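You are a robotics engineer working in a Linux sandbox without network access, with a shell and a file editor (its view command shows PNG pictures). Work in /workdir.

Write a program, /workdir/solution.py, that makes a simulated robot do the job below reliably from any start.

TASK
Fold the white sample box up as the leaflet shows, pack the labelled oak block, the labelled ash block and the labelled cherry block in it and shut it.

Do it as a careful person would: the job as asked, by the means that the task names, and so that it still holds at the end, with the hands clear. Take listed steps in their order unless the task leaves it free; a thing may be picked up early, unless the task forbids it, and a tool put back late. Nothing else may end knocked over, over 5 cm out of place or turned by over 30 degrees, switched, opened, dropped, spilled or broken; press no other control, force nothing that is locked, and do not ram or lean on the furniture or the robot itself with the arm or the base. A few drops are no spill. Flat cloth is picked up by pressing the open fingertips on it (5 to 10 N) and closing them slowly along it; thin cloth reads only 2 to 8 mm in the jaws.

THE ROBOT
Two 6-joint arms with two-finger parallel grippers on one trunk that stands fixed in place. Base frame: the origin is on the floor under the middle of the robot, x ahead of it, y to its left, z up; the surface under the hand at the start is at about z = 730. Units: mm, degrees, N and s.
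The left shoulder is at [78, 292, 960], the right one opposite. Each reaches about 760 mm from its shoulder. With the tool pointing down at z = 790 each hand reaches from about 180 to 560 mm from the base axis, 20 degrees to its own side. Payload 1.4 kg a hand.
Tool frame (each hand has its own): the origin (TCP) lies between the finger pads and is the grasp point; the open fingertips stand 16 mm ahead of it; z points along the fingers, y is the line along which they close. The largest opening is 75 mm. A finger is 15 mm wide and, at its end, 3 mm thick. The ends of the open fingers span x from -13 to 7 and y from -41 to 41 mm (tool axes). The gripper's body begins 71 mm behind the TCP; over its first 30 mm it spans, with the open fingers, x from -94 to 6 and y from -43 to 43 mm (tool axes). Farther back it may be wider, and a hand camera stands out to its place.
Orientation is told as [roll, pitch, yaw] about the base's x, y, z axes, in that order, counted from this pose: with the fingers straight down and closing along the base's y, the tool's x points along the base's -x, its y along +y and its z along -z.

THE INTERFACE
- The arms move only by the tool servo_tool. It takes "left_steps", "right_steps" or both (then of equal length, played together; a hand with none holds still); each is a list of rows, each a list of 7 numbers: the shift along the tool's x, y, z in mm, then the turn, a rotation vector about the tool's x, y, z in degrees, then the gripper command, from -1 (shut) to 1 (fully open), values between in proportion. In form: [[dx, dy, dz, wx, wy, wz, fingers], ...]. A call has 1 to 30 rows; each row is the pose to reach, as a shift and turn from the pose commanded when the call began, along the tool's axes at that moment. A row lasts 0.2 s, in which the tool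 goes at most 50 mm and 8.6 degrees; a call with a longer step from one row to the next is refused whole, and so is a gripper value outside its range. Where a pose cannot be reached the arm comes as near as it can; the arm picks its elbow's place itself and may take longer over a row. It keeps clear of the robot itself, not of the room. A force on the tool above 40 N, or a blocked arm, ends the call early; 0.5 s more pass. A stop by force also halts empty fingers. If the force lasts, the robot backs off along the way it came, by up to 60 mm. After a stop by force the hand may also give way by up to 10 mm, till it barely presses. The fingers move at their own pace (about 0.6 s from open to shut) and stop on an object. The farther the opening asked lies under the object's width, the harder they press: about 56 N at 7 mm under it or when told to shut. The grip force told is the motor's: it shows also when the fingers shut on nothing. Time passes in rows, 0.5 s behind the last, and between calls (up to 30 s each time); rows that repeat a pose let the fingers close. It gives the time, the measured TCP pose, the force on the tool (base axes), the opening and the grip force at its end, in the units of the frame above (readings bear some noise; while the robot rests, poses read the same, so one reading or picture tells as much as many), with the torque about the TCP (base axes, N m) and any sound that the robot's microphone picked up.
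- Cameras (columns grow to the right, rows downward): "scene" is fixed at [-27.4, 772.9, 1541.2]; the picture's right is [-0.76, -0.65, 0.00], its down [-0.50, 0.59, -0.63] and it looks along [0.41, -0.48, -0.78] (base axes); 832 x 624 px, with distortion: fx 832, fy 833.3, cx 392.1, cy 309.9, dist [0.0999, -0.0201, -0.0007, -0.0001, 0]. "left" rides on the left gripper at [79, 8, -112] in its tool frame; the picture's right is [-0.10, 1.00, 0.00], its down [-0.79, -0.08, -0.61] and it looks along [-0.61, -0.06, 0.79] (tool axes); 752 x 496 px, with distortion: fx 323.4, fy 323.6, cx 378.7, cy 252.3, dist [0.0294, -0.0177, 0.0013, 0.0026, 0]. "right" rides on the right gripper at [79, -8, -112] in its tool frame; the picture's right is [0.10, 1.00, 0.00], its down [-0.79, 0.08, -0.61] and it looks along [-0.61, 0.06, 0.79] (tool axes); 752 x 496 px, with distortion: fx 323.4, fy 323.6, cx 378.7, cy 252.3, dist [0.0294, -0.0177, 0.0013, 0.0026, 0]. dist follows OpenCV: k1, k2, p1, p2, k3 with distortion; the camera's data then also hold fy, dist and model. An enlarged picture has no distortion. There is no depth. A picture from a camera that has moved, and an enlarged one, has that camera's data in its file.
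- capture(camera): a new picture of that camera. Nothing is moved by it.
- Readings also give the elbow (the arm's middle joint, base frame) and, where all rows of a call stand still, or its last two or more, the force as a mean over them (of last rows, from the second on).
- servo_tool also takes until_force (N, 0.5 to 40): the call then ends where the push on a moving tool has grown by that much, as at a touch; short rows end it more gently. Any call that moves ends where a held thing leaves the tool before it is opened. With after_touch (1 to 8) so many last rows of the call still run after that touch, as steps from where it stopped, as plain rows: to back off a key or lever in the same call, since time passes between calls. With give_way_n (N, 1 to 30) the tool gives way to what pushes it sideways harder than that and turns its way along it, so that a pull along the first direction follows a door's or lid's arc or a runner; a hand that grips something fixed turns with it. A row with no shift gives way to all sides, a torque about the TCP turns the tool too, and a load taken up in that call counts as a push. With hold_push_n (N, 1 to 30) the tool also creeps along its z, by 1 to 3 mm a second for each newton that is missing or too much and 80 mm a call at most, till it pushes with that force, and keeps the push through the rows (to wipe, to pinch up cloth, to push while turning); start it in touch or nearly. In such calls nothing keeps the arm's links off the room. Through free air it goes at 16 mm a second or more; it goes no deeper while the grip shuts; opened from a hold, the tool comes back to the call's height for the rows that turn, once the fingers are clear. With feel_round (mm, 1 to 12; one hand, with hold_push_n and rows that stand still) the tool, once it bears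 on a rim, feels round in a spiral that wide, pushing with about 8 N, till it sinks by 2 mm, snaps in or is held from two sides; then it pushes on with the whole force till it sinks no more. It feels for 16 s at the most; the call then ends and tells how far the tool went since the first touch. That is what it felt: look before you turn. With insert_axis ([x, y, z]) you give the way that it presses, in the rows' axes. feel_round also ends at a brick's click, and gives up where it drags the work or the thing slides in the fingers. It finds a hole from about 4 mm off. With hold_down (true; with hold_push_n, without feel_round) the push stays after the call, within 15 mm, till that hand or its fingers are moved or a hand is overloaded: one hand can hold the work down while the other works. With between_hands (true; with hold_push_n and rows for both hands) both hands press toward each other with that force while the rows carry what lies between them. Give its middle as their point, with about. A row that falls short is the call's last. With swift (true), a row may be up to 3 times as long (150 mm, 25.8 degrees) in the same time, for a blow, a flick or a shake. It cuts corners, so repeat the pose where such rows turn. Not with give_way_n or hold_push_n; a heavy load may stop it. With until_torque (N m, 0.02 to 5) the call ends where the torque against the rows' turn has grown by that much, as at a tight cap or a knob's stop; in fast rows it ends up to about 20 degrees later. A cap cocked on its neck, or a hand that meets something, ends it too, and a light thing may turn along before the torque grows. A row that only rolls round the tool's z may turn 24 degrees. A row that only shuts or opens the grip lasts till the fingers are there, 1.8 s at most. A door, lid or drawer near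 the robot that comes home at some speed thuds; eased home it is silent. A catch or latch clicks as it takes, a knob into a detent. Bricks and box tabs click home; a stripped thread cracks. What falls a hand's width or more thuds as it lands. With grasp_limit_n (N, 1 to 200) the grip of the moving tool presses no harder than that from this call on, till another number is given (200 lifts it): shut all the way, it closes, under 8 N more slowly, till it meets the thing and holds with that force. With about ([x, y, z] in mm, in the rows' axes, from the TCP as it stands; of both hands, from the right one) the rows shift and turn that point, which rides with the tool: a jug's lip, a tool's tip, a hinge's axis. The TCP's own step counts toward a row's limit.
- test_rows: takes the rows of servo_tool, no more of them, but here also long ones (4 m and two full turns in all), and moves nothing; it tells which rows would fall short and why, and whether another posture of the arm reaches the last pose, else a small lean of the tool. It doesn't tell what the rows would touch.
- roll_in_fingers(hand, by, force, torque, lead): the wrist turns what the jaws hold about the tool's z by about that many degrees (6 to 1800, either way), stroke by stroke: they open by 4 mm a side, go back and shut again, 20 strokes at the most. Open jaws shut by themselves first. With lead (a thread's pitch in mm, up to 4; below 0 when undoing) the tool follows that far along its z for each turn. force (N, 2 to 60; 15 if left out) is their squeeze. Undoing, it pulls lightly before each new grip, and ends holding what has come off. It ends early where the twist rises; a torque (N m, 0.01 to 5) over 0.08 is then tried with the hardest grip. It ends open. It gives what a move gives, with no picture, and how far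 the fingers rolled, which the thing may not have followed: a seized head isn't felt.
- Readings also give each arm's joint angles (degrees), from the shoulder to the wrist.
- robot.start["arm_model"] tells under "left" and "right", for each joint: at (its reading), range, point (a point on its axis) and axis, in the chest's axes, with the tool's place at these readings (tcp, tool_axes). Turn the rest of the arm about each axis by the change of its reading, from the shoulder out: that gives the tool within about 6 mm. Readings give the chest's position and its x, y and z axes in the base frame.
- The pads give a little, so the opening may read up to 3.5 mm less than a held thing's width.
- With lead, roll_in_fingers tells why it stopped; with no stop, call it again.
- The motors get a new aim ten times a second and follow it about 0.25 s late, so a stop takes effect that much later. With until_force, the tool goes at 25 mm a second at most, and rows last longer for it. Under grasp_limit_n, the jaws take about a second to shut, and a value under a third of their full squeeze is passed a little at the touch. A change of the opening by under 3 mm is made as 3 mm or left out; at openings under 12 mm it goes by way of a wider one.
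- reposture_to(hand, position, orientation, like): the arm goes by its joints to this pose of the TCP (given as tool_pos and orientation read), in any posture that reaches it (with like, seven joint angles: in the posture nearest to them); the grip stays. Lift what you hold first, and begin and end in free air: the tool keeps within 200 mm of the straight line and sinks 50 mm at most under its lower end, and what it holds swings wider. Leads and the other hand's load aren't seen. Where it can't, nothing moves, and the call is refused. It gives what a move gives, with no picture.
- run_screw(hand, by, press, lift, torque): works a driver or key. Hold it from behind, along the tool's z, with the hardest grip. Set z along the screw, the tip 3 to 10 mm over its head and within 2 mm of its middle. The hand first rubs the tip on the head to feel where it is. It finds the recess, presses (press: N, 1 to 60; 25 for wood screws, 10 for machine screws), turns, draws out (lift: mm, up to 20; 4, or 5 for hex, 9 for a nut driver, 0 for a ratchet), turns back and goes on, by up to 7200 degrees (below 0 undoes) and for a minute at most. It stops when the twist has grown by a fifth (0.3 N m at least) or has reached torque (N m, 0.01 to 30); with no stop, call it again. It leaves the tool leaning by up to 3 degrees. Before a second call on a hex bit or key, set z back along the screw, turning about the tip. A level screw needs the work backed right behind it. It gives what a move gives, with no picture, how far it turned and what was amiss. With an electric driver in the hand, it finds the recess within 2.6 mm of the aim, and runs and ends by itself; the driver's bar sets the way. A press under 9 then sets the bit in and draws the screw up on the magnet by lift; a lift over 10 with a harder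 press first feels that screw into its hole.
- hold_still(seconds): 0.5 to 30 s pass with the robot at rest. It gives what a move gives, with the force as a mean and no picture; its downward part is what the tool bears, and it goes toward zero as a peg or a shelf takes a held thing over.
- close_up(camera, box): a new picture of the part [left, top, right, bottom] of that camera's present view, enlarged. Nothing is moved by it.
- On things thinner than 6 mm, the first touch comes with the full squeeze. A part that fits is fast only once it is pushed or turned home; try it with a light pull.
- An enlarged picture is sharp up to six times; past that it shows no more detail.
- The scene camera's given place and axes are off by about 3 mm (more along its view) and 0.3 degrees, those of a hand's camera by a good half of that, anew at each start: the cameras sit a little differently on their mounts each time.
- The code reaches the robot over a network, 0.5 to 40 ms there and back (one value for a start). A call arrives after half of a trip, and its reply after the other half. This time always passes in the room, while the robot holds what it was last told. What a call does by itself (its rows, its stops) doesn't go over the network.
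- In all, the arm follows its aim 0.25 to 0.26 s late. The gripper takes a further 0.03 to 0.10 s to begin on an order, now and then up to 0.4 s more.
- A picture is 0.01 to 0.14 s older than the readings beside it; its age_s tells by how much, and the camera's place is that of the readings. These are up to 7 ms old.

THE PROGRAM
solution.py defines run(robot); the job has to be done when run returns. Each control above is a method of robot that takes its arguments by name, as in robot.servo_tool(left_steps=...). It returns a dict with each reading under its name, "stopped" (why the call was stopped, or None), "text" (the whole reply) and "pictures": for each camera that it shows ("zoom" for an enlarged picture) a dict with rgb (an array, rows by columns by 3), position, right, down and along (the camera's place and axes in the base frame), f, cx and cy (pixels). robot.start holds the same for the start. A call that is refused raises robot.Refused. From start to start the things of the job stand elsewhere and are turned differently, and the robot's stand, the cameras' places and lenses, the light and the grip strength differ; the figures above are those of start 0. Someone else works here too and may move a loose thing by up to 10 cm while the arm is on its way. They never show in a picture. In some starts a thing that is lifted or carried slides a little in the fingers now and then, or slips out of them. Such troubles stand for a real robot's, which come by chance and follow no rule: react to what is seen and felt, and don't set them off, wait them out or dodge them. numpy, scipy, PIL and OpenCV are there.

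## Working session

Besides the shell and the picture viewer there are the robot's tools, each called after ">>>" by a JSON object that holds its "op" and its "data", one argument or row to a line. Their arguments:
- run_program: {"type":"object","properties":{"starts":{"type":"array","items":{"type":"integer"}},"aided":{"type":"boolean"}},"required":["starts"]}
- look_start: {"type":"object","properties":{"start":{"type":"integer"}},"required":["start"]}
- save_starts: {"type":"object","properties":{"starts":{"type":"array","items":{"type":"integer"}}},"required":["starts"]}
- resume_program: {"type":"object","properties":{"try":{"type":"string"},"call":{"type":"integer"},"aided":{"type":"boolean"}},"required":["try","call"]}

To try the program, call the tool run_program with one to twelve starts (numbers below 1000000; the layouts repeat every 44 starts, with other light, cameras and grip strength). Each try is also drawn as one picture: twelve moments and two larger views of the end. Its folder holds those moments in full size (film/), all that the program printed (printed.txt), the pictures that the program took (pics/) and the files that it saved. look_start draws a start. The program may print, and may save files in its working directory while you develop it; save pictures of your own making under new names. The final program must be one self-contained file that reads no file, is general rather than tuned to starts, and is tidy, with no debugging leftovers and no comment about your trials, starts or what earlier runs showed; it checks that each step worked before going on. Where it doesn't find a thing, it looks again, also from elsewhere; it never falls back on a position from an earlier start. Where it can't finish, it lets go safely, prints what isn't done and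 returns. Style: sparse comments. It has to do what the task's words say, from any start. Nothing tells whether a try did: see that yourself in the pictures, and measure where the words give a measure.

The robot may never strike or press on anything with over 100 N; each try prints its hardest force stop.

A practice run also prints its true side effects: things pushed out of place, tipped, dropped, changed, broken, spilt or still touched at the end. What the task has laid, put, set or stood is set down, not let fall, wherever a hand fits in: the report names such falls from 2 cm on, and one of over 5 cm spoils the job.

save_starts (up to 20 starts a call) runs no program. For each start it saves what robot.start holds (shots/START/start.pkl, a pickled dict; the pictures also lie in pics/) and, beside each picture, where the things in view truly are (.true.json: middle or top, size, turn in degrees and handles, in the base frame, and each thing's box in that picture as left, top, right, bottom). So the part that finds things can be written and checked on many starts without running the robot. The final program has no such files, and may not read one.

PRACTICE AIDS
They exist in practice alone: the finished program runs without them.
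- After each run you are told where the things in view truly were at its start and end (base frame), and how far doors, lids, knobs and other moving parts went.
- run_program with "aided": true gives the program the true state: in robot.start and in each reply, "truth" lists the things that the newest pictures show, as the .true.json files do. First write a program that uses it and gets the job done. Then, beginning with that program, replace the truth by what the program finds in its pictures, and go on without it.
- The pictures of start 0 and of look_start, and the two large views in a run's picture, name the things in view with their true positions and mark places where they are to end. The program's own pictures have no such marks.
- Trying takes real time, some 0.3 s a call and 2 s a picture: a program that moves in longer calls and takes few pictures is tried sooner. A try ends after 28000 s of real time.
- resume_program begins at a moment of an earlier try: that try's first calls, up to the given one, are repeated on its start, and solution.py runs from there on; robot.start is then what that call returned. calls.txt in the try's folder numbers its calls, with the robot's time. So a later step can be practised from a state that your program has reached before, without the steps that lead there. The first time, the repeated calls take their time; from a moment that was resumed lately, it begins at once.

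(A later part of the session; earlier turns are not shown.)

```bash
cd /workdir; cat src/core.py
```

```text
"""Folds the sample box, packs the three blocks in it and shuts it."""
import re
from collections import Counter, namedtuple
from contextlib import suppress
from itertools import product

import cv2
import numpy as np
from scipy.ndimage import map_coordinates
from scipy.spatial.distance import cdist
from scipy.spatial.transform import Rotation

TABLE = 730.0
UP = np.array([0.0, 0.0, 1.0])
NONE = np.zeros(3)


class Trouble(Exception):
    """A step that could not be done."""


class NoWay(Trouble):
    """No clear way was found."""


# ---------------------------------------------------------------- geometry

def vec(*values):
    return np.array(values, float)


def unit(v):
    return np.asarray(v, float) / np.linalg.norm(v)


def rv(degrees):
    return cv2.Rodrigues(np.radians(np.asarray(degrees, float)))[0]


def turn_of(R):
    w = vec(R[2, 1] - R[1, 2], R[0, 2] - R[2, 0], R[1, 0] - R[0, 1]) / 2
    sine, cosine = np.linalg.norm(w), (np.trace(R) - 1) / 2
    if cosine < -0.99:
        return np.degrees(cv2.Rodrigues(np.ascontiguousarray(R))[0].ravel())
    return np.degrees(w * (np.arctan2(sine, cosine) / sine if sine > 1e-9 else 1.0))


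def T(R=np.eye(3), p=NONE):
    M = np.eye(4)
    M[:3, :3] = R
    M[:3, 3] = p
    return M


def inv(M):
    return T(M[:3, :3].T, -M[:3, :3].T @ M[:3, 3])


def apply(M, points):
    return np.asarray(points, float) @ M[:3, :3].T + M[:3, 3]


def about(point, degrees):
    R = rv(degrees)
    return T(R, point - R @ point)


def squared(R):
    U, _, V = np.linalg.svd(R)
    return U @ V


def blend(A, B, share):
    R = A[:3, :3] @ rv(turn_of(A[:3, :3].T @ B[:3, :3]) * share)
    return T(R, A[:3, 3] + (B[:3, 3] - A[:3, 3]) * share)


def gap(A, B):
    return np.linalg.norm(B[:3, 3] - A[:3, 3]), np.linalg.norm(turn_of(A[:3, :3].T @ B[:3, :3]))


def flat_pose(x, y, yaw, z=TABLE):
    return T(rv([0, 0, yaw]), [x, y, z])


def yaw_of(M):
    return np.degrees(np.arctan2(M[1, 0], M[0, 0]))


def wrap(angle, period=360.0):
    return (angle + period / 2) % period - period / 2


def cos(degrees):
    return np.cos(np.radians(degrees))


def sin(degrees):
    return np.sin(np.radians(degrees))


# ---------------------------------------------------------------- the arms

DOWN = np.diag([-1.0, 1.0, -1.0])
TIP = vec(1.5, 0, 16)
JOINTS = [0, 1, 3, 4, 5, 6]
STIFFNESS = np.radians([80, 80, 80, 10, 10, 10])  # N m per degree
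FRICTION = vec(0.25, 1.0, 0.6, 0.5, 0.48, 0.42)  # degrees of lag
GIVE = 0.16  # mm per N that the readings don't show

# A pose of the tool, the force it is to exert at the tool point `at`, and its opening.
Aim = namedtuple('Aim', 'pose force at opening', defaults=(NONE, TIP, None))


def stacked(aims):
    return Aim(*(np.array(column, float) for column in zip(*aims)))


def moved(frame, aim):
    return aim._replace(pose=frame @ aim.pose, force=aim.force @ frame[:3, :3].T)


def lifted(aim, height):
    return aim._replace(pose=T(p=UP * height) @ aim.pose, force=NONE)


def pressing(aim, press, sideways=NONE):
    return aim._replace(pose=T(p=-UP * GIVE * press) @ aim.pose, force=sideways - press * UP)


def placed(point, R, at=TIP):
    return T(R, np.asarray(point, float) - R @ at)


def leaning(heading, lean):
    """Fingers level with each other, pointing down and by `lean` toward the heading."""
    return rv([0, 0, heading]) @ rv([0, -lean, 0]) @ DOWN


def sole(lean):
    return vec(1.5 + 5.5 * np.clip(lean / 5, -1, 1), 0, 16)


class Kinematics:
    def __init__(self, model, chest):
        self.axes = np.array([unit(a) for a in np.array(model['axis'])[JOINTS]])
        self.points = p = np.array(model['point'])[JOINTS] + chest
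        self.zero = np.array(model['at'])[JOINTS]
        self.limits = np.array(model['range'], float)[JOINTS]
        self.tool = T(squared(np.array(model['tool_axes']).T), np.array(model['tcp']) + chest)
        wrist = p[5] + self.axes[5] * ((p[4] - p[5]) @ self.axes[5])
        self.wrist = apply(inv(self.tool), wrist)
        self.lengths = np.linalg.norm([p[2] - p[1], p[3] - p[2], wrist - p[3]], axis=1)
        self.neck = np.linalg.norm((p[1] - p[0])[:2])
        shapes = self.shape(self.pose(self.zero + np.eye(7, 6, -1)))[0]
        self.signs = np.sign(np.diag(shapes[1:] - shapes[0]))
        self.origin = self.zero - self.signs * shapes[0]

    def chain(self, q):
        """The tool's pose, and each joint's axis and a point on it; q may hold many postures."""
        M, axes, points = np.broadcast_to(np.eye(4), q.shape[:-1] + (4, 4)), [], []
        for axis, point, angle in zip(self.axes, self.points, (q - self.zero).T):
            axes.append(M[..., :3, :3] @ axis)
            points.append(M[..., :3, :3] @ point + M[..., :3, 3])
            K = np.zeros((4, 4))
            K[:3] = np.c_[np.cross(np.eye(3), axis), np.cross(point, axis)]
            M = M @ (np.eye(4) + np.multiply.outer(sin(angle), K) + np.multiply.outer(1 - cos(angle), K @ K))
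        return M @ self.tool, np.stack(axes, -2), np.stack(points, -2)

    def pose(self, q):
        return self.chain(q)[0]

    def torques(self, q, force, at):
        M, axes, points = self.chain(q)
        point = (M[..., :3, :3] @ at[..., None])[..., 0] + M[..., :3, 3]
        return (np.cross(axes, point[..., None, :] - points) * force[..., None, :]).sum(-1) / 1000

    def shape(self, poses):
        """For many poses at once: the links' angles, the reach left, and shoulder, elbow and wrist points."""
        upper, fore, hand = self.lengths
        x, z = poses[:, :3, 0], poses[:, :3, 2]
        wrist = poses[:, :3, :3] @ self.wrist + poses[:, :3, 3]
        heading = np.arctan2(*(wrist - self.points[0])[:, 1::-1].T)
        out = np.c_[np.cos(heading), np.sin(heading), 0 * heading]

        def ray(rise):
            return out * np.cos(rise)[:, None] + UP * np.sin(rise)[:, None]
        shoulder = vec(*self.points[0][:2], self.points[1][2]) + self.neck * out
        pitch = np.arctan2((z * out).sum(1), -z[:, 2]) - np.pi / 2
        knuckle = wrist - hand * ray(pitch)
        d = knuckle - shoulder
        span = np.linalg.norm(d, axis=1)
        rise = np.arctan2(d[:, 2], (d * out).sum(1)) + np.arccos(
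            np.clip((upper ** 2 + span ** 2 - fore ** 2) / (2 * upper * span), -1, 1))
        bend = np.arccos(np.clip((span ** 2 - upper ** 2 - fore ** 2) / (2 * upper * fore), -1, 1))
        across = ray(pitch + np.pi / 2)
        sway = np.arcsin(np.clip((z * np.cross(UP, out)).sum(1), -1, 1))
        roll = np.arctan2((np.cross(x, across) * z).sum(1), -(x * across).sum(1))
        angles = np.degrees(np.c_[heading, rise, bend, rise - bend - pitch, sway, roll])
        return angles, upper + fore - span, (shoulder, shoulder + upper * ray(rise), knuckle, wrist, across)

    def inverse(self, poses):
        """Joint angles for each pose, and the degrees left to the nearest limit."""
        angles, reach, _ = self.shape(poses)
        q = self.origin + self.signs * angles
        slack = np.minimum(q - self.limits[:, 0], self.limits[:, 1] - q).min(1)
        return q, np.minimum(slack, reach / 2 - 1)


class Arm:
    """Plans in true coordinates and makes up for joint offsets, friction and softness."""

    def __init__(self, cell, hand):
        start = cell.robot.start
        self.cell, self.hand = cell, hand
        self.kin = Kinematics(start['arm_model'][hand], vec(0, 0, round(start['chest position'][2])))
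        self.offset, self.bias, self.lag = np.zeros(6), vec(0, 0, -0.3, 0, 0, 0), FRICTION.copy()
        self.opening, self.adrift, self.laden = self.read('opening'), False, False
        self.rest, self.brace = vec(-15, -5, 95, 70, 90, 0), None
        self.mount = inv(self.kin.pose(self.joints())) @ camera_pose(start['pictures'][hand])
        self.restart()

    def read(self, name):
        return self.cell.reply[f'{self.hand}_{name}']

    def joints(self):
        return np.array(self.read('joint angles'))[JOINTS]

    def read_pose(self):
        roll, pitch, yaw = self.read('orientation')
        return T(rv([0, 0, yaw]) @ rv([0, pitch, 0]) @ rv([roll, 0, 0]) @ DOWN, self.read('tool_pos'))

    def restart(self):
        self.sent, self.q = self.read_pose(), self.joints()
        self.side, self.torque, self.force = np.zeros(6), np.zeros(6), NONE

    def pose(self):
        return self.kin.pose(self.joints() + self.offset)

    def goal(self):
        return self.kin.pose(self.q + self.offset)

    def command(self, q, torque):
        self.side = np.clip(self.side + (q - self.q) / 0.05, -1, 1)
        self.q, self.torque = q, torque
        row = {self: (self.kin.pose(q + self.bias + self.lag * self.side + torque / STIFFNESS), self.opening)}
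        if self.brace:
            arm, hold = self.brace
            row.update(arm.command(arm.q, arm.kin.torques(arm.q, hold.force - self.force * (0.5, 0.5, 0), hold.at)))
        return row

    def solve(self, pose):
        (q,), (slack,) = self.kin.inverse(pose[None])
        if slack < -4:
            raise Trouble('a pose is out of the %s arm\'s reach' % self.hand)
        return q - self.offset

    def row(self, aim):
        q, self.force = self.solve(aim.pose), aim.force
        return self.command(q, self.kin.torques(q, aim.force, aim.at))

    def move(self, *aims, step=30.0, turn=6.0, hold=0, ease=False, **options):
        """Goes through the aims in straight lines."""
        rows = []
        for aim in aims:
            self.solve(aim.pose)
        for aim in aims:
            A, B, torque, force = self.goal() @ T(p=aim.at), aim.pose @ T(p=aim.at), self.torque, self.force
            change = np.abs(self.kin.torques(self.q, aim.force, aim.at) - torque).max()
            count = int(np.ceil(max(*np.divide(gap(A, B), (step, turn)), change / 0.7, 1.0) - 0.01))
            self.opening = self.opening if aim.opening is None else aim.opening
            shares = np.arange(1, count + 1) / count
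            if ease and aim is aims[-1]:
                shares = np.r_[shares[:-1], 1 - vec(0.45, 0.15, 0.03, 0) / count]
            for share in shares:
                q = self.kin.inverse((blend(A, B, share) @ T(p=-aim.at))[None])[0][0] - self.offset
                self.force = force + share * (aim.force - force)
                rows.append(self.command(q, torque + share * (self.kin.torques(q, aim.force, aim.at) - torque)))
        self.send(rows + rows[-1:] * hold, **options)

    def follow(self, aims, limit=8.0, gain=0.7, **options):
        """Goes from aim to aim against a load, adding what force it takes to stay on the way."""
        extra = NONE
        for aim in aims:
            self.move(aim._replace(force=aim.force + extra), **options)
            levers = self.kin.torques(self.q, np.eye(3), aim.at)
            give = levers / STIFFNESS @ levers.T * np.radians(1000) + GIVE * np.eye(3)
            extra = extra + gain * np.linalg.solve(give, apply(aim.pose, aim.at) - apply(self.pose(), aim.at))
            extra = extra * min(1, limit / np.linalg.norm(extra))

    def swing(self, *stops, pace=7.0):
        rows = []
        for q in stops:
            start = self.q
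            count = int(np.ceil(max(np.abs((q - start) / [0.8, 0.8, 1, 1, 1, 1.2]).max() / pace, 1)))
            rows += [self.command(start + (q - start) * (i + 1) / count, np.zeros(6)) for i in range(count)]
        self.send(rows, grasp_limit_n=200)

    def grip(self, opening, hold=0, **options):
        self.opening = opening
        self.send([self.command(self.q, self.torque)] * (1 + hold), **options)

    def settle(self, within=1.5):
        """In free air, corrects what the readings say is left of the way."""
        for _ in range(2):
            shift, turn = gap(self.pose() @ T(p=TIP), self.goal() @ T(p=TIP))
            if shift < within and turn < 0.4 * within:
                return
            error = np.clip(self.q - self.joints(), -1.2, 1.2)
            before = self.bias + self.lag * self.side
            self.side = np.where(np.abs(error) > 0.25, np.sign(error), self.side)
            self.bias = np.clip(self.bias + 0.5 * error, -1.2, 1.2)
            after = self.bias + self.lag * self.side
            self.send([{self: (self.kin.pose(self.q + before + (after - before) * share), self.opening)}
                       for share in (0.55, 0.8, 0.93, 1.0)])

    def send(self, rows, **options):
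        """Each row tells the pose to command and the opening, for this arm and for one that braces it."""
        arms, again = list(rows[0]), 0
        while rows:
            steps, last = [], {arm: arm.sent for arm in arms}
            for row in rows:
                count = int(max(max(np.divide(gap(last[arm], row[arm][0]), (49.0, 8.4))) for arm in arms)) + 1
                steps += [{arm: (blend(last[arm], row[arm][0], (i + 1) / count), row[arm][1]) for arm in arms}
                          for i in range(count)]
                last = {arm: row[arm][0] for arm in arms}
            tables, rows = {}, steps[30:]
            for arm in arms:
                back, table = inv(arm.sent), tables.setdefault(arm.hand + '_steps', [])
                for arm.sent, opening in (step[arm] for step in steps[:30]):
                    D = back @ arm.sent
                    table.append([float(x) for x in (*D[:3, 3], *turn_of(D[:3, :3]), np.clip(opening / 37.5 - 1, -1, 1))])
            reply = self.cell.order('servo_tool', **tables, **options)
            short = [float(mm) + 4 * float(degrees)
                     for mm, degrees in re.findall(r'short by ([\d.]+) mm and ([\d.]+) degrees', reply['text'])]
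            for arm in arms:
                arm.adrift |= bool(short or reply['stopped'])
            # A pad that merely comes off the card stops the call too.
            parted = re.search(r'row (\d+).*left the tool', reply['stopped'] or '')
            if parted and not self.laden and again < 4:
                rows, again = steps[max(int(parted.group(1)) - 2, 0):], again + 1
                for arm in arms:
                    arm.sent = arm.read_pose()
            elif reply['stopped'] or max(short, default=0) > 12 or 'would meet' in reply['text']:
                for arm in arms:
                    arm.restart()
                raise Trouble('the %s arm was stopped' % self.hand)

    def anchor(self):
        """In free air after a stop: commands a known pose, from which the rows count again."""
        R = self.sent[:3, :3] @ DOWN
        angles = np.degrees([np.arctan2(R[2, 1], R[2, 2]), -np.arcsin(R[2, 0]), np.arctan2(R[1, 0], R[0, 0])])
        with suppress(self.cell.robot.Refused):
            self.cell.order('reposture_to', hand=self.hand, position=self.sent[:3, 3].tolist(), orientation=angles.tolist(),
                            like=list(self.read('joint angles')))
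            self.adrift = False
```

```bash
cd /workdir; cat src/model.py src/plan.py
```

```text
# ---------------------------------------------------------------- the blank
# Box axes: u across the box, v from its front toward the lid, w up from the table.

CARD = 3.0


def mirrored(points):
    return points + [(-u, v) for u, v in points[::-1]]


def make_panels():
    """name: (parent, point on the crease, crease axis, outline, outline edges that are creases)"""
    panels = {
        'base': (None, None, None, mirrored([(96.5, -86.5), (96.5, 86.5)]), range(4)),
        'front': ('base', (0, -86.5), (-1, 0), mirrored([(97.5, -134.7), (97.5, -86.5)]), (1, 3)),
        'top': ('front', (0, -134.7), (-1, 0), mirrored([(93.2, -141.4), (93.2, -134.7)]), (1, 3)),
        'inner': ('top', (0, -141.4), (-1, 0),
                  mirrored([(35.0, -186.0), (37.0, -189.2), (68.2, -189.2), (70.2, -186.0), (90.3, -186.0),
                            (93.0, -141.4)]), (5,)),
        'back': ('base', (0, 86.5), (1, 0), mirrored([(96.2, 86.5), (96.2, 134.7)]), (1, 3)),
        'lid': ('back', (0, 134.7), (1, 0), mirrored([(92.2, 134.7), (92.2, 297.2)]), range(4)),
        'tuck': ('lid', (0, 297.2), (1, 0), mirrored([(86.7, 297.2), (75.3, 336.3)]), (3,)),
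    }
    for tag, s in (('+', 1), ('-', -1)):
        def half(points):
            return [(s * u, v) for u, v in points]
        panels['side' + tag] = ('base', (s * 96.5, 0), (0, -s),
                                half([(96.5, -83.2), (143.5, -83.2), (143.5, 83.2), (96.5, 83.2)]), (0, 2, 3))
        panels['front ear' + tag] = ('side' + tag, (0, -83.2), (-1, 0),
                                     half([(99.6, -83.2), (99.6, -142.2), (131.8, -142.2), (141.8, -122.0),
                                           (141.8, -83.2)]), (4,))
        panels['back ear' + tag] = ('side' + tag, (0, 83.2), (1, 0),
                                    half([(99.6, 83.2), (99.6, 138.3), (132.0, 138.3), (141.8, 118.3),
                                          (141.8, 83.2)]), (4,))
        panels['wing' + tag] = ('lid', (s * 92.2, 0), (0, -s),
                                half([(92.2, 140.7), (99.5, 142.0), (107.0, 147.3), (115.3, 156.5),
                                      (123.5, 169.3), (131.7, 185.3), (131.7, 274.5), (92.2, 290.2)]), (7,))
    return panels


PANELS = make_panels()
CREASES = [name for name in PANELS if name != 'base']
SLOTS = [[(s * 34.4, -77.2), (s * 70.8, -77.2), (s * 70.8, -81.7), (s * 34.4, -81.7)] for s in (1, -1)]


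def family(name):
    return [name] + [kin for child in CREASES if PANELS[child][0] == name for kin in family(child)]


def panel_frames(angles):
    """For each panel, the motion that takes its place in the flat blank to its folded place."""
    frames = {'base': np.eye(4)}
    for name in CREASES:
        parent, point, axis = PANELS[name][:3]
        p = np.array([*point, CARD / 2])
        R = rv(np.array([*axis, 0.0]) * angles.get(name, 0.0))
        frames[name] = frames[parent] @ T(R, p - R @ p)
    return frames


def face_samples(spacing=12.0):
    samples = {}
    for name, panel in PANELS.items():
        outline = np.array(panel[3], np.float32)
        low, high = outline.min(0), outline.max(0)
        u, v = (np.linspace(a, b, int((b - a) / spacing) + 2) for a, b in zip(low, high))
        samples[name] = np.array([(x, y, CARD / 2) for x in u for y in v
                                  if cv2.pointPolygonTest(outline, (float(x), float(y)), True) > -2])
    return samples


FACE_POINTS = face_samples()


def card_points(angles, names=PANELS, above=8.0):
    """Points of the panels that stand up from the table, in box axes."""
    frames = panel_frames(angles)
    points = np.concatenate([apply(frames[name], FACE_POINTS[name]) for name in names])
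    return np.r_[points[points[:, 2] > above], [(0, 0, -500)]]

# ---------------------------------------------------------------- keeping clear

# Balls in tool axes (x, y, z, radius); a finger's y counts outward from its pad.
FINGER = np.array([(1.5, 1, 10, 6), (-3, 3, -3, 9), (-3, 4, -20, 11), (-22, 4, -14, 9), (-5, 9, -42, 14),
                   (-42, 7, -36, 13), (-30, 12, -56, 15), (-66, 10, -52, 13), (-89, 14, -64, 15), (-44, 12, -74, 15),
                   (-3, 15, -57, 13)])
HOUSING = np.array([(x, y, -75, 22) for x in (-10, -44, -78) for y in (-24, 24)]
                   + [(-44, 0, z, 33) for z in (-112, -145, -175)]
                   + [(5, 0, -122, 13), (32, 0, -122, 12), (58, 0, -122, 12), (87, 0, -123, 19)])
HAND = np.r_[FINGER, FINGER * vec(1, -1, 1, 1), HOUSING][:, :3]
SPREAD = np.outer(np.repeat([0.5, -0.5, 0], [len(FINGER), len(FINGER), len(HOUSING)]), [0, 1, 0])
RADII = np.r_[FINGER[:, 3], FINGER[:, 3], HOUSING[:, 3], 34, 36, 36, 44, 42, 42, 42, 42, 46, 42, 42]
BERTH = RADII + np.r_[np.zeros(len(HAND) + 3), 0, 8, 16, 26, 36, 45, 45, 45]  # what the other arm has to keep off
TIPS = [0, 1, len(FINGER), len(FINGER) + 1]
PLATFORM = vec(-300, -440, 795), vec(175, 440, 868)


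def balls(arm, poses, opening):
    """Centres of the balls that cover the arm, for each pose."""
    own = HAND + np.multiply.outer(opening, SPREAD)
    shoulder, elbow, knuckle, wrist, across = arm.kin.shape(poses)[2]
    links = ([wrist + 74 * across, (2 * wrist + knuckle) / 3 + 66 * across, (2 * wrist + knuckle) / 3 - 10 * across]
             + [knuckle + (elbow - knuckle) * k for k in np.linspace(0, 1, 6)]
             + [elbow + (shoulder - elbow) * k for k in (0.25, 0.5)])
    return np.concatenate([own @ poses[:, :3, :3].transpose(0, 2, 1) + poses[:, None, :3, 3], np.stack(links, 1)], 1)


def outside(points, low, high):
    d = np.maximum(low - points, points - high)
    return np.linalg.norm(np.maximum(d, 0), axis=-1) + np.minimum(d.max(-1), 0)


def apart(centres, points):
    """For each set of balls, its distance from the points."""
    return (cdist(centres.reshape(-1, 3), points).min(1).reshape(len(centres), -1) - RADII).min(1)


def between(centres, others):
    """For each set of balls, its distance from all sets of the other arm."""
    distances = cdist(centres.reshape(-1, 3), others.reshape(-1, 3)) - np.tile(BERTH, len(others))
    return (distances.min(1).reshape(len(centres), -1) - BERTH).min(1)


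def bulk(arm, q=None):
    """The arm's balls in that posture, or as it stands."""
    return balls(arm, arm.kin.pose((arm.q if q is None else q) + arm.offset)[None], arm.opening)


def body_room(arm, centres):
    """How far the balls are from the robot's platform, and the hand from its own shoulder and upper arm."""
    hand, shoulder = centres[:, :len(HAND)], arm.kin.points[0] * (1, 1, 0)
    own = np.concatenate([centres[:, -2:], np.broadcast_to(shoulder + np.outer((890, 960), UP), (len(centres), 2, 3))], 1)
    near = np.linalg.norm(hand[:, :, None] - own[:, None], axis=-1) - RADII[:len(HAND), None] - (42, 42, 58, 70)
    return np.minimum((outside(centres, *PLATFORM) - RADII).min(1), near.min((1, 2)))


def room(cell, arm, poses, opening, ignored=None):
    """For each pose, how far the arm is from its limits and from the fixed things."""
    centres = balls(arm, poses, opening)
    margins = [2 * arm.kin.inverse(poses)[1], body_room(arm, centres),
               np.delete(centres[..., 2] - RADII - TABLE, TIPS, 1).min(1) * 3]
    # A finger that came down on card beyond the table's edge would tip the box off.
    margins.append(np.maximum(centres[:, TIPS, 0] - cell.table_edge - 15, 3 * (centres[:, TIPS, 2] - TABLE - 40)).min(1))
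    for name, (frame, low, high) in cell.obstacles.items():
        if name != ignored:
            margins.append((outside(apply(inv(frame), centres), low, high) - RADII).min(1))
    return np.min(margins, 0)


def loaded(cell, arm, aims):
    """Room for the stacked aims and for the poses commanded to exert their forces, and how far those lead."""
    q = arm.kin.inverse(aims.pose)[0] - arm.offset
    led = arm.kin.pose(q + arm.kin.torques(q, aims.force, aims.at) / STIFFNESS)
    centres = balls(arm, led, aims.opening)
    margin = np.min([room(cell, arm, aims.pose, aims.opening), 4 * arm.kin.inverse(led)[1] + 4, body_room(arm, centres)], 0)
    return margin, centres, np.linalg.norm(led[:, :3, 3] - aims.pose[:, :3, 3], axis=1)


def backed(pose, distance):
    return pose @ T(p=-UP * distance)


def raised(pose, height):
    return T(p=UP * max(0.0, TABLE + height - apply(pose, TIP)[2])) @ pose


def way_room(cell, arm, stops, others):
    """The least room on a way that goes by the joints from stop to stop."""
    q = np.concatenate([np.linspace(a, b, int(np.abs(b - a).max() / 3) + 2)[1:] for a, b in zip(stops, stops[1:])])
    poses = arm.kin.pose(q + arm.offset)
    centres = balls(arm, poses, arm.opening)
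    return min(room(cell, arm, poses, arm.opening).min(), apart(centres, cell.card()).min(),
               centres[:, TIPS, 2].min() - TABLE - 12, between(centres, others).min() - 8)


def posture(arm, pose):
    (q,), (slack,) = arm.kin.inverse(pose[None])
    return q - arm.offset if slack > -1 else None


def route(cell, arm, start, end, others):
    """The shortest way between two postures that is clear, and by how much it has less room than its ends allow."""
    here, there = arm.kin.pose(np.array([start, end]) + arm.offset)
    ways, dice = [[start, end]], np.random.default_rng(cell.failures.total())
    for height in (90, 140, 200):
        for stops in ((raised(here, height), raised(there, height)), (backed(here, height - 50), backed(there, height - 50))):
            ways.append([start, *(q for q in (posture(arm, pose) for pose in stops) if q is not None), end])
    for i in range(120):
        way = ways[1 + i % 6]
        middle = (way[1] + way[-2] + arm.rest * i / 60) / (2 + i / 60) + dice.normal(0, 8 + i / 6, 6)
        if np.all(np.abs(middle - arm.kin.limits.mean(1)) < np.ptp(arm.kin.limits, axis=1) / 2 - 4):
            ways.append([start, way[1], middle, way[-2], end])
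    enough = min(16.0, way_room(cell, arm, [end, end], others) - 2, way_room(cell, arm, [start, start], others) - 2)
    margins = []
    for i, way in enumerate(ways):
        margins.append(way_room(cell, arm, way, others))
        if max(margins) >= enough - i / 25:
            break
    best = int(np.argmax(margins))
    return ways[best][1:], enough - margins[best] if margins[best] > min(enough - 5, 0) else np.inf


def convoy(cell, *orders):
    """Each order lists the arms that move in turn, with their postures; plays the first order that is clear."""
    options = []
    for order in orders:
        at, legs, lack = {arm: arm.q for arm in cell.arms.values()}, [], 0.0
        for arm, end in order:
            if end is None:
                raise NoWay('a pose is out of reach')
            others = bulk(cell.other(arm), at[cell.other(arm)])
            if between(bulk(arm, end), others)[0] < 0:
                lack = np.inf
            if lack < np.inf and np.abs(end - at[arm]).max() > 0.2:
                stops, short = route(cell, arm, at[arm], end, others)
                at[arm], legs, lack = end, legs + [(arm, stops)], max(lack, short)
        options.append((lack, legs))
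        if lack < 5:
            break
    lack, legs = min(options, key=lambda option: option[0])
    if lack == np.inf:
        raise NoWay('there is no clear way')
    for arm, stops in legs:
        if arm.adrift:
            arm.anchor()
        arm.swing(*stops)


def travel(cell, arm, pose):
    convoy(cell, [(arm, posture(arm, pose))])


def retreat(cell, arm, distance):
    """Draws the hand back and up, as far as the arm can and by the line that has most room."""
    here, others, options = arm.goal(), bulk(cell.other(arm)), []
    for upward in (0.5, 0.0, 1.0):
        way = unit(upward * UP - (1 - upward) * here[:3, 2]) * distance
        poses = np.array([T(p=way * share) @ here for share in np.linspace(0, 1, 9)])
        margin = np.minimum(room(cell, arm, poses, arm.opening), between(balls(arm, poses, arm.opening), others) - 4)
        count = np.argmax(np.r_[margin < min(margin[0], 2) - 1, True])
        options.append((count, poses[count - 1]))
    arm.move(Aim(max(options, key=lambda option: option[0])[1]), step=15)


def park(cell, arm):
    other = cell.other(arm)
    convoy(cell, [(arm, arm.rest)], [(other, other.rest), (arm, arm.rest)])


def bring(cell, arm, aim, *later):
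    """To the aim, with the other arm sent to rest if it is in the way there or at the later aims."""
    arm.opening = aim.opening
    other, aims = cell.other(arm), stacked([aim, *later])
    centres = np.r_[balls(arm, aims.pose, aims.opening), loaded(cell, arm, aims)[1]]
    go, yields = (arm, posture(arm, aim.pose)), (other, other.rest)
    orders = [go], [yields, go], [(arm, arm.rest), yields, go]
    convoy(cell, *orders[int(between(centres, bulk(other)).min() < 30):])


def bring_both(cell, arm, aim, others_aim):
    other = cell.other(arm)
    arm.opening, other.opening = aim.opening, others_aim.opening
    one, two = (arm, posture(arm, aim.pose)), (other, posture(other, others_aim.pose))
    rests = (other, other.rest), (arm, arm.rest)
    convoy(cell, [one, two], [two, one], [rests[0], one, two], [rests[1], two, one], [*rests, two, one], [*rests[::-1], one, two])
```

```bash
cd /workdir; cat src/place.py
```

```text
# ---------------------------------------------------------------- placing and holding the box

Choice = namedtuple('Choice', 'score work holds')
HOLD_WIDTH, LONGEST_LEAD = 30.0, 102.0


class Work:
    """One way for one hand to do a job on the box. Its aims are in box axes."""
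    cost = 0.0

    def __init__(self, cell, arm, *manner):
        self.cell, self.arm, self.fix, self.key = cell, arm, np.eye(4), (type(self), arm, *manner)

    def strain(self, spots):
        """What it costs to have the box held at these spots."""
        return 0.0

    def perform(self, hold=None):
        """Runs the work; with a hold, the other hand presses the box down meanwhile."""
        cell, holder = self.cell, Work(self.cell, self.cell.other(self.arm))
        if hold is None:
            self.come()
            return self.run()
        bring_both(cell, self.arm, moved(cell.box, self.outline()[0]), moved(cell.box, lifted(hold, 25)))
        glance(cell, self.arm)
        holder.stand(hold, -hold.force[2])
        self.arm.brace = holder.arm, moved(cell.box, pressing(hold, -hold.force[2]))
        self.run()
        self.arm.brace = None
        holder.step_off(hold, 30)

    def go(self, *aims, **options):
        self.arm.move(*[moved(self.cell.box @ self.fix, aim) for aim in aims], **options)

    def row(self, aim):
        self.arm.opening = aim.opening
        return self.arm.row(moved(self.cell.box @ self.fix, aim))

    def follow(self, *aims):
        self.arm.follow([moved(self.cell.box @ self.fix, aim) for aim in aims], step=8)

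    def come(self):
        bring(self.cell, self.arm, *[moved(self.cell.box, aim) for aim in self.outline()])
        glance(self.cell, self.arm)

    def blame(self):
        """What it costs that this way, or ways like it, have failed."""
        return sum(6 * count * np.mean([a == b for a, b in zip(key, self.key)]) ** 3
                   for key, count in self.cell.failures.items() if key[:2] == self.key[:2])

    def stand(self, aim, press, sideways=NONE):
        self.go(lifted(aim, 8), step=15, ease=True)
        self.arm.settle()
        self.go(lifted(aim, 0), *(pressing(aim, n) for n in (2, 4, 8) if n < press), pressing(aim, press, sideways), step=3)

    def touch(self, aim, press=7.0):
        """Stands on the aim and takes its height from what is felt."""
        self.stand(aim, press)
        error = self.where(aim.at)[2] - apply(pressing(aim, press).pose, aim.at)[2]
        self.fix = T(p=UP * np.clip(error, -5, 5)) @ self.fix
        note('   touch', round(error, 1))  #D

    def step_off(self, aim, height):
        self.go(pressing(aim, 3), lifted(aim, 4), lifted(aim, height), step=15)

    def where(self, at):
        return apply(inv(self.cell.box @ self.fix) @ self.arm.pose(), at)


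def footholds(spots, opening, leans=(-15, 0, 15, 25, 35, 42)):
    return [Aim(placed((*spot, CARD), leaning(heading, lean), sole(lean)), NONE, sole(lean), opening)
            for spot in spots for heading in range(-180, 180, 15) for lean in leans]


def capped(margin):
    return np.minimum(margin, 25) + 0.05 * margin


class Holds:
    """The aims at which the other hand may press on the box while the work is at these points of its outline."""

    def __init__(self, aims, press, during=slice(None), card=None):
        self.aims, self.press, self.during, self.card = aims, press, during, card
        self.stack = stacked([pressing(aim, 1.0) for aim in aims])
        self.spots = np.array([apply(aim.pose, aim.at) for aim in aims])

    def reachable(self, cell, box, arm):
        aims = moved(box, self.stack._replace(force=self.stack.force * self.press))
        near = np.flatnonzero(arm.kin.inverse(aims.pose)[1] > 0)
        aims = Aim(*(column[near] for column in aims))
        press = self.press * np.minimum(1, LONGEST_LEAD / loaded(cell, arm, aims)[2])
        margin, led, _ = loaded(cell, arm, aims._replace(force=aims.force * press[:, None] / self.press))
        cost = 5 * np.arccos(-aims.pose[:, 2, 2].clip(-1, 1)) + 0.5 * (self.press - press)
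        good = np.flatnonzero(margin > 0)
        return near[good], margin[good], cost[good], press[good], balls(arm, aims.pose[good], aims.opening[good]), led[good]

    def best(self, reachable, work, own, ahead, card, ceiling, floor):
        index, margin, cost, press, centres, led = reachable
        best, own, ahead = (floor, None), own[self.during], ahead[self.during]
        if not len(index):
            return best
        margin = np.minimum(margin, between(centres, own) - 8)
        cost = cost + (work.strain(self.spots[index]) if self.card is None else 0)
        for i in np.argsort(cost - capped(margin))[:60]:
            if min(ceiling, capped(margin[i]) - cost[i]) <= best[0]:
                break
            m = min(margin[i], 2 * apart(centres[i:i + 1], card)[0],
                    between(np.array([led[i], centres[i]]), np.r_[own, ahead]).min() - 4)
            if min(ceiling, capped(m) - cost[i]) > best[0]:
                best = min(ceiling, capped(m) - cost[i]), self.aims[index[i]]._replace(force=-UP * press[i])
        return best


def standing_on(spots, press):
    return Holds(footholds(spots, HOLD_WIDTH), press)


class Job:
    """The ways of doing one job, and what the other hand has to do meanwhile."""

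    def __init__(self, cell, works, moving=(), sweep=(), *holds):
        self.cell, self.works, self.holds = cell, works, holds
        self.outlines = {arm: stacked([aim for work in works if work.arm is arm for aim in work.outline()])
                         for arm in {work.arm for work in works}}
        self.still = card_points(cell.angles, [name for name in PANELS if name not in moving])
        self.swept = np.concatenate([self.still] + [card_points({**cell.angles, **angles}, moving) for angles in sweep])

    def rate_works(self, box):
        rated = []
        for arm, outline in self.outlines.items():
            works = [work for work in self.works if work.arm is arm]
            aims = moved(box, outline)
            margin, led, lead = loaded(self.cell, arm, aims)
            centres = balls(arm, aims.pose, aims.opening)
            margin = np.minimum(margin, (125 - lead) / 2).reshape(len(works), -1).min(1)
            for work, m, own, ahead in zip(works, margin, np.split(centres, len(works)), np.split(led, len(works))):
                if m > 0:
                    m = min(m, 3 * apart(own, apply(box, self.still)).min() + 10)
                rated.append((capped(m) - work.cost - work.blame(), work, own, ahead))
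        return sorted(rated, key=lambda item: -item[0])

    def rate(self, box, only=None):
        best, reachable = Choice(-99.0, None, ()), {}
        for score, work, own, ahead in self.rate_works(box)[:16]:
            if score <= best.score or only not in (None, work):
                continue
            other, chosen = self.cell.other(work.arm), []
            for holds in self.holds:
                if (holds, other) not in reachable:
                    reachable[holds, other] = holds.reachable(self.cell, box, other)
                card = apply(box, self.swept if holds.card is None else holds.card)
                score, hold = holds.best(reachable[holds, other], work, own, ahead, card, score, best.score)
                if hold is None:
                    break
                chosen.append(hold)
            else:
                best = Choice(score, work, chosen)
        return best


class Both:
    """A job that is to be done where the next one has room too."""

    def __init__(self, first, second):
        self.first, self.second = first, second

    def rate(self, box):
        choice = self.first.rate(box)
        return choice if choice.score < -10 else choice._replace(score=min(choice.score, self.second.rate(box).score))


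def fits(cell, box, points):
    """By how much the box at that place clears the leaflet and the board, and stays on the table."""
    points = apply(box, points)
    margins = [outside(apply(inv(frame), points), low, high).min() for frame, low, high in cell.obstacles.values()]
    return min(margins + [apply(box, (0, 50, 0))[0] - cell.table_edge - 50])


def better_place(cell, job, least):
    """The nearest place for the box where the job has room to spare."""
    points = card_points(cell.angles, above=-9)[:-1:3]
    here = vec(*cell.box[:2, 3], yaw_of(cell.box))
    yaws = range(-36, 37, 9) if standing(cell) else here[2:]
    grid = np.array([(x, y, yaw) for x in range(330, 520, 15) for y in range(0, 300, 25) for yaw in yaws], float)
    grid = grid[np.argsort(np.linalg.norm((grid - here) * (1, 0.6, 2.2), axis=1))]
    best, tried = (least, None), []
    for place in grid:
        box = flat_pose(*place)
        margin = fits(cell, box, points)
        if margin < 12 or any(np.abs((place - p) / (16, 26, 10)).max() < 1 and s < -25 for p, s in tried):
            continue
        if min(fits(cell, blend(cell.box, box, share), points) for share in (0.33, 0.67)) < min(6, fits(cell, cell.box, points) - 3):
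            continue
        score = job.rate(box).score
        tried.append((place, score))
        score = min(score, 1.3 * margin)
        if score > best[0]:
            best = (score, box)
        if best[1] is not None and best[0] > 21 - len(tried) / 12 or len(tried) > 200:
            break
    note('   searched', len(tried), round(best[0]), best[1] is not None and (best[1][:2, 3], round(yaw_of(best[1]))))  #D
    return best[1]


def standing(cell):
    return [name for name in ('side+', 'side-') if cell.angles[name] > 50]


def best_on_way(cell, job, goal):
    """Of the job's ways, the one with most room while the box goes to the goal."""
    scores = {}
    for share in (0, 0.5, 1):
        for score, work, *_ in job.rate_works(blend(cell.box, goal, share)):
            scores[work] = min(score, scores.get(work, 99))
    return max(scores.items(), key=lambda item: item[1])


class Wall(Work):
    """Grasps a side wall from above, and leaves it as upright as it will stay."""

    def __init__(self, cell, arm, name, along, flip, lean):
        super().__init__(cell, arm, along, flip, lean)
        self.name, self.side, self.cost = name, np.sign(PANELS[name][1][0]), abs(lean) / 8 + abs(along) / 20
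        self.grasp = placed((self.side * 96.5, along, 26 if cell.locked else 19), leaning(90 * flip, lean), sole(lean))

    @classmethod
    def ways(cls, cell, name, leans):
        return [cls(cell, arm, name, along, flip, lean)
                for arm in cell.arms.values() for along in (-35, 0, 35) for flip in (1, -1) for lean in leans]

    def aim(self, angle=90.0, opening=1.0):
        return Aim(about(vec(self.side * 96.5, 0, 1.5), (0, self.side * (90 - angle), 0)) @ self.grasp, NONE, NONE, opening)

    def astride(self, height):
        splay = 47 * cos(self.cell.angles[self.name])
        opening = abs(splay) + (28 if self.cell.locked else 36)
        return moved(T(p=(self.side * splay / 2, 0, height)), self.aim(90, opening))

    def outline(self):
        return [self.astride(55), self.astride(0)]

    def take(self):
        self.go(self.astride(36), self.astride(0), step=15, ease=True)
        self.go(self.aim(90, 14), hold=1, grasp_limit_n=200)
        self.arm.grip(0.0, grasp_limit_n=45)
        told(self, 'wall')  #D
        if self.arm.read('opening') > 8:
            raise Trouble('the jaws have not closed on the wall')

    def leave(self):
        angle = 90 if self.cell.locked else 96
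        self.go(self.aim(angle), hold=1)
        self.go(self.aim(angle, 28), hold=1)
        self.go(lifted(self.aim(90, 28), 60), step=15)

    def run(self):
        self.take()
        self.leave()


def carry(cell, goal):
    """Takes the box by a standing side and slides it to the goal, or as far toward it as a hand can."""
    jobs = [Job(cell, Wall.ways(cell, name, (-30, -15, 0, 15, 30)), family(name)) for name in standing(cell)]
    for share in (1.0, 0.6, 0.3):
        end = blend(cell.box, goal, share)
        wall, score = max((best_on_way(cell, job, end) for job in jobs), key=lambda option: option[1])
        if score > 2:
            break
    else:
        return slide(cell, goal)
    note('  carry', wall.arm.hand, wall.name, wall.key[2:], round(score), share)  #D
    park(cell, cell.other(wall.arm))
    wall.come()
    wall.take()
    cell.box = end
    wall.go(wall.aim(), step=15, turn=4, ease=True)
    wall.arm.settle()
    wall.leave()


class Slide(Work):
    """Shifts the box under two fingertips, which can't turn it."""
    PRESS = 8.0

    def __init__(self, cell, arm, hold):
        super().__init__(cell, arm)
        self.hold, self.cost = hold, 20 + 20 * hold.pose[2, 2]

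    def outline(self):
        return [lifted(self.hold, 30), pressing(self.hold, self.PRESS)]


def slide(cell, goal):
    way = goal[:3, 3] - cell.box[:3, 3]
    end, holds = T(p=1.15 * way) @ cell.box, footholds([(0, 0), (0, 40), (0, -30)], 70, (0, 15, 25, 35))
    hand, score = best_on_way(cell, Job(cell, [Slide(cell, arm, hold) for arm in cell.arms.values() for hold in holds]), end)
    note('  slide', hand.arm.hand, round(score))  #D
    if score < -3:
        raise Trouble('the box is out of reach')
    park(cell, cell.other(hand.arm))
    hand.come()
    hand.stand(hand.hold, hand.PRESS)
    cell.box = end
    hand.go(pressing(hand.hold, hand.PRESS, 2.8 * way / max(np.linalg.norm(way), 6) @ end[:3, :3]), step=12, hold=1)
    hand.step_off(hand.hold, 60)
    cell.box = T(p=-0.15 * way) @ end


def let_go(cell):
    for arm in cell.arms.values():
        arm.brace, arm.laden = None, False
    for arm in sorted(cell.arms.values(), key=lambda arm: np.linalg.norm(arm.force)):
        if apply(arm.pose(), TIP)[2] < TABLE + 60 or apart(balls(arm, arm.pose()[None], arm.opening), cell.card()) < 5:
            with suppress(Trouble):
                arm.move(Aim(arm.pose()))
            with suppress(Trouble):
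                arm.grip(min(arm.read('opening') + 16, 75), hold=1, grasp_limit_n=200)
            with suppress(Trouble):
                retreat(cell, arm, 70)


def attempt(cell, action, *worked):
    """Whether the action ran through; lets go if not, and looks at what has come of it."""
    try:
        action()
        through = True
    except Trouble as trouble:
        note('TROUBLE', trouble); peek(cell)  #D
        let_go(cell)
        through = False
    check(cell, *worked)
    return through


def arrange(cell, job, least=8.0):
    """How to do the job; the box is slid elsewhere first if the arms have too little room."""
    for _ in range(5):
        choice = job.rate(cell.box)
        goal = None if choice.score >= least else better_place(cell, job, choice.score + 3)
        if goal is None:
            break
        attempt(cell, lambda: (carry if standing(cell) else slide)(cell, goal), *standing(cell))
        least -= 1.5
    else:
        choice = job.rate(cell.box)
    if choice.score < -4 - 6 * cell.failures.total():
        raise Trouble('the arms have no room at the box')
    cell.chosen = choice.work.key
    tell(cell, choice)  #D
    return choice


def perform(cell, job, worked, least=4.0):
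    checkpoint(cell)  #D
    _, work, holds = arrange(cell, job, least)
    return attempt(cell, lambda: work.perform(*holds), *worked)
```

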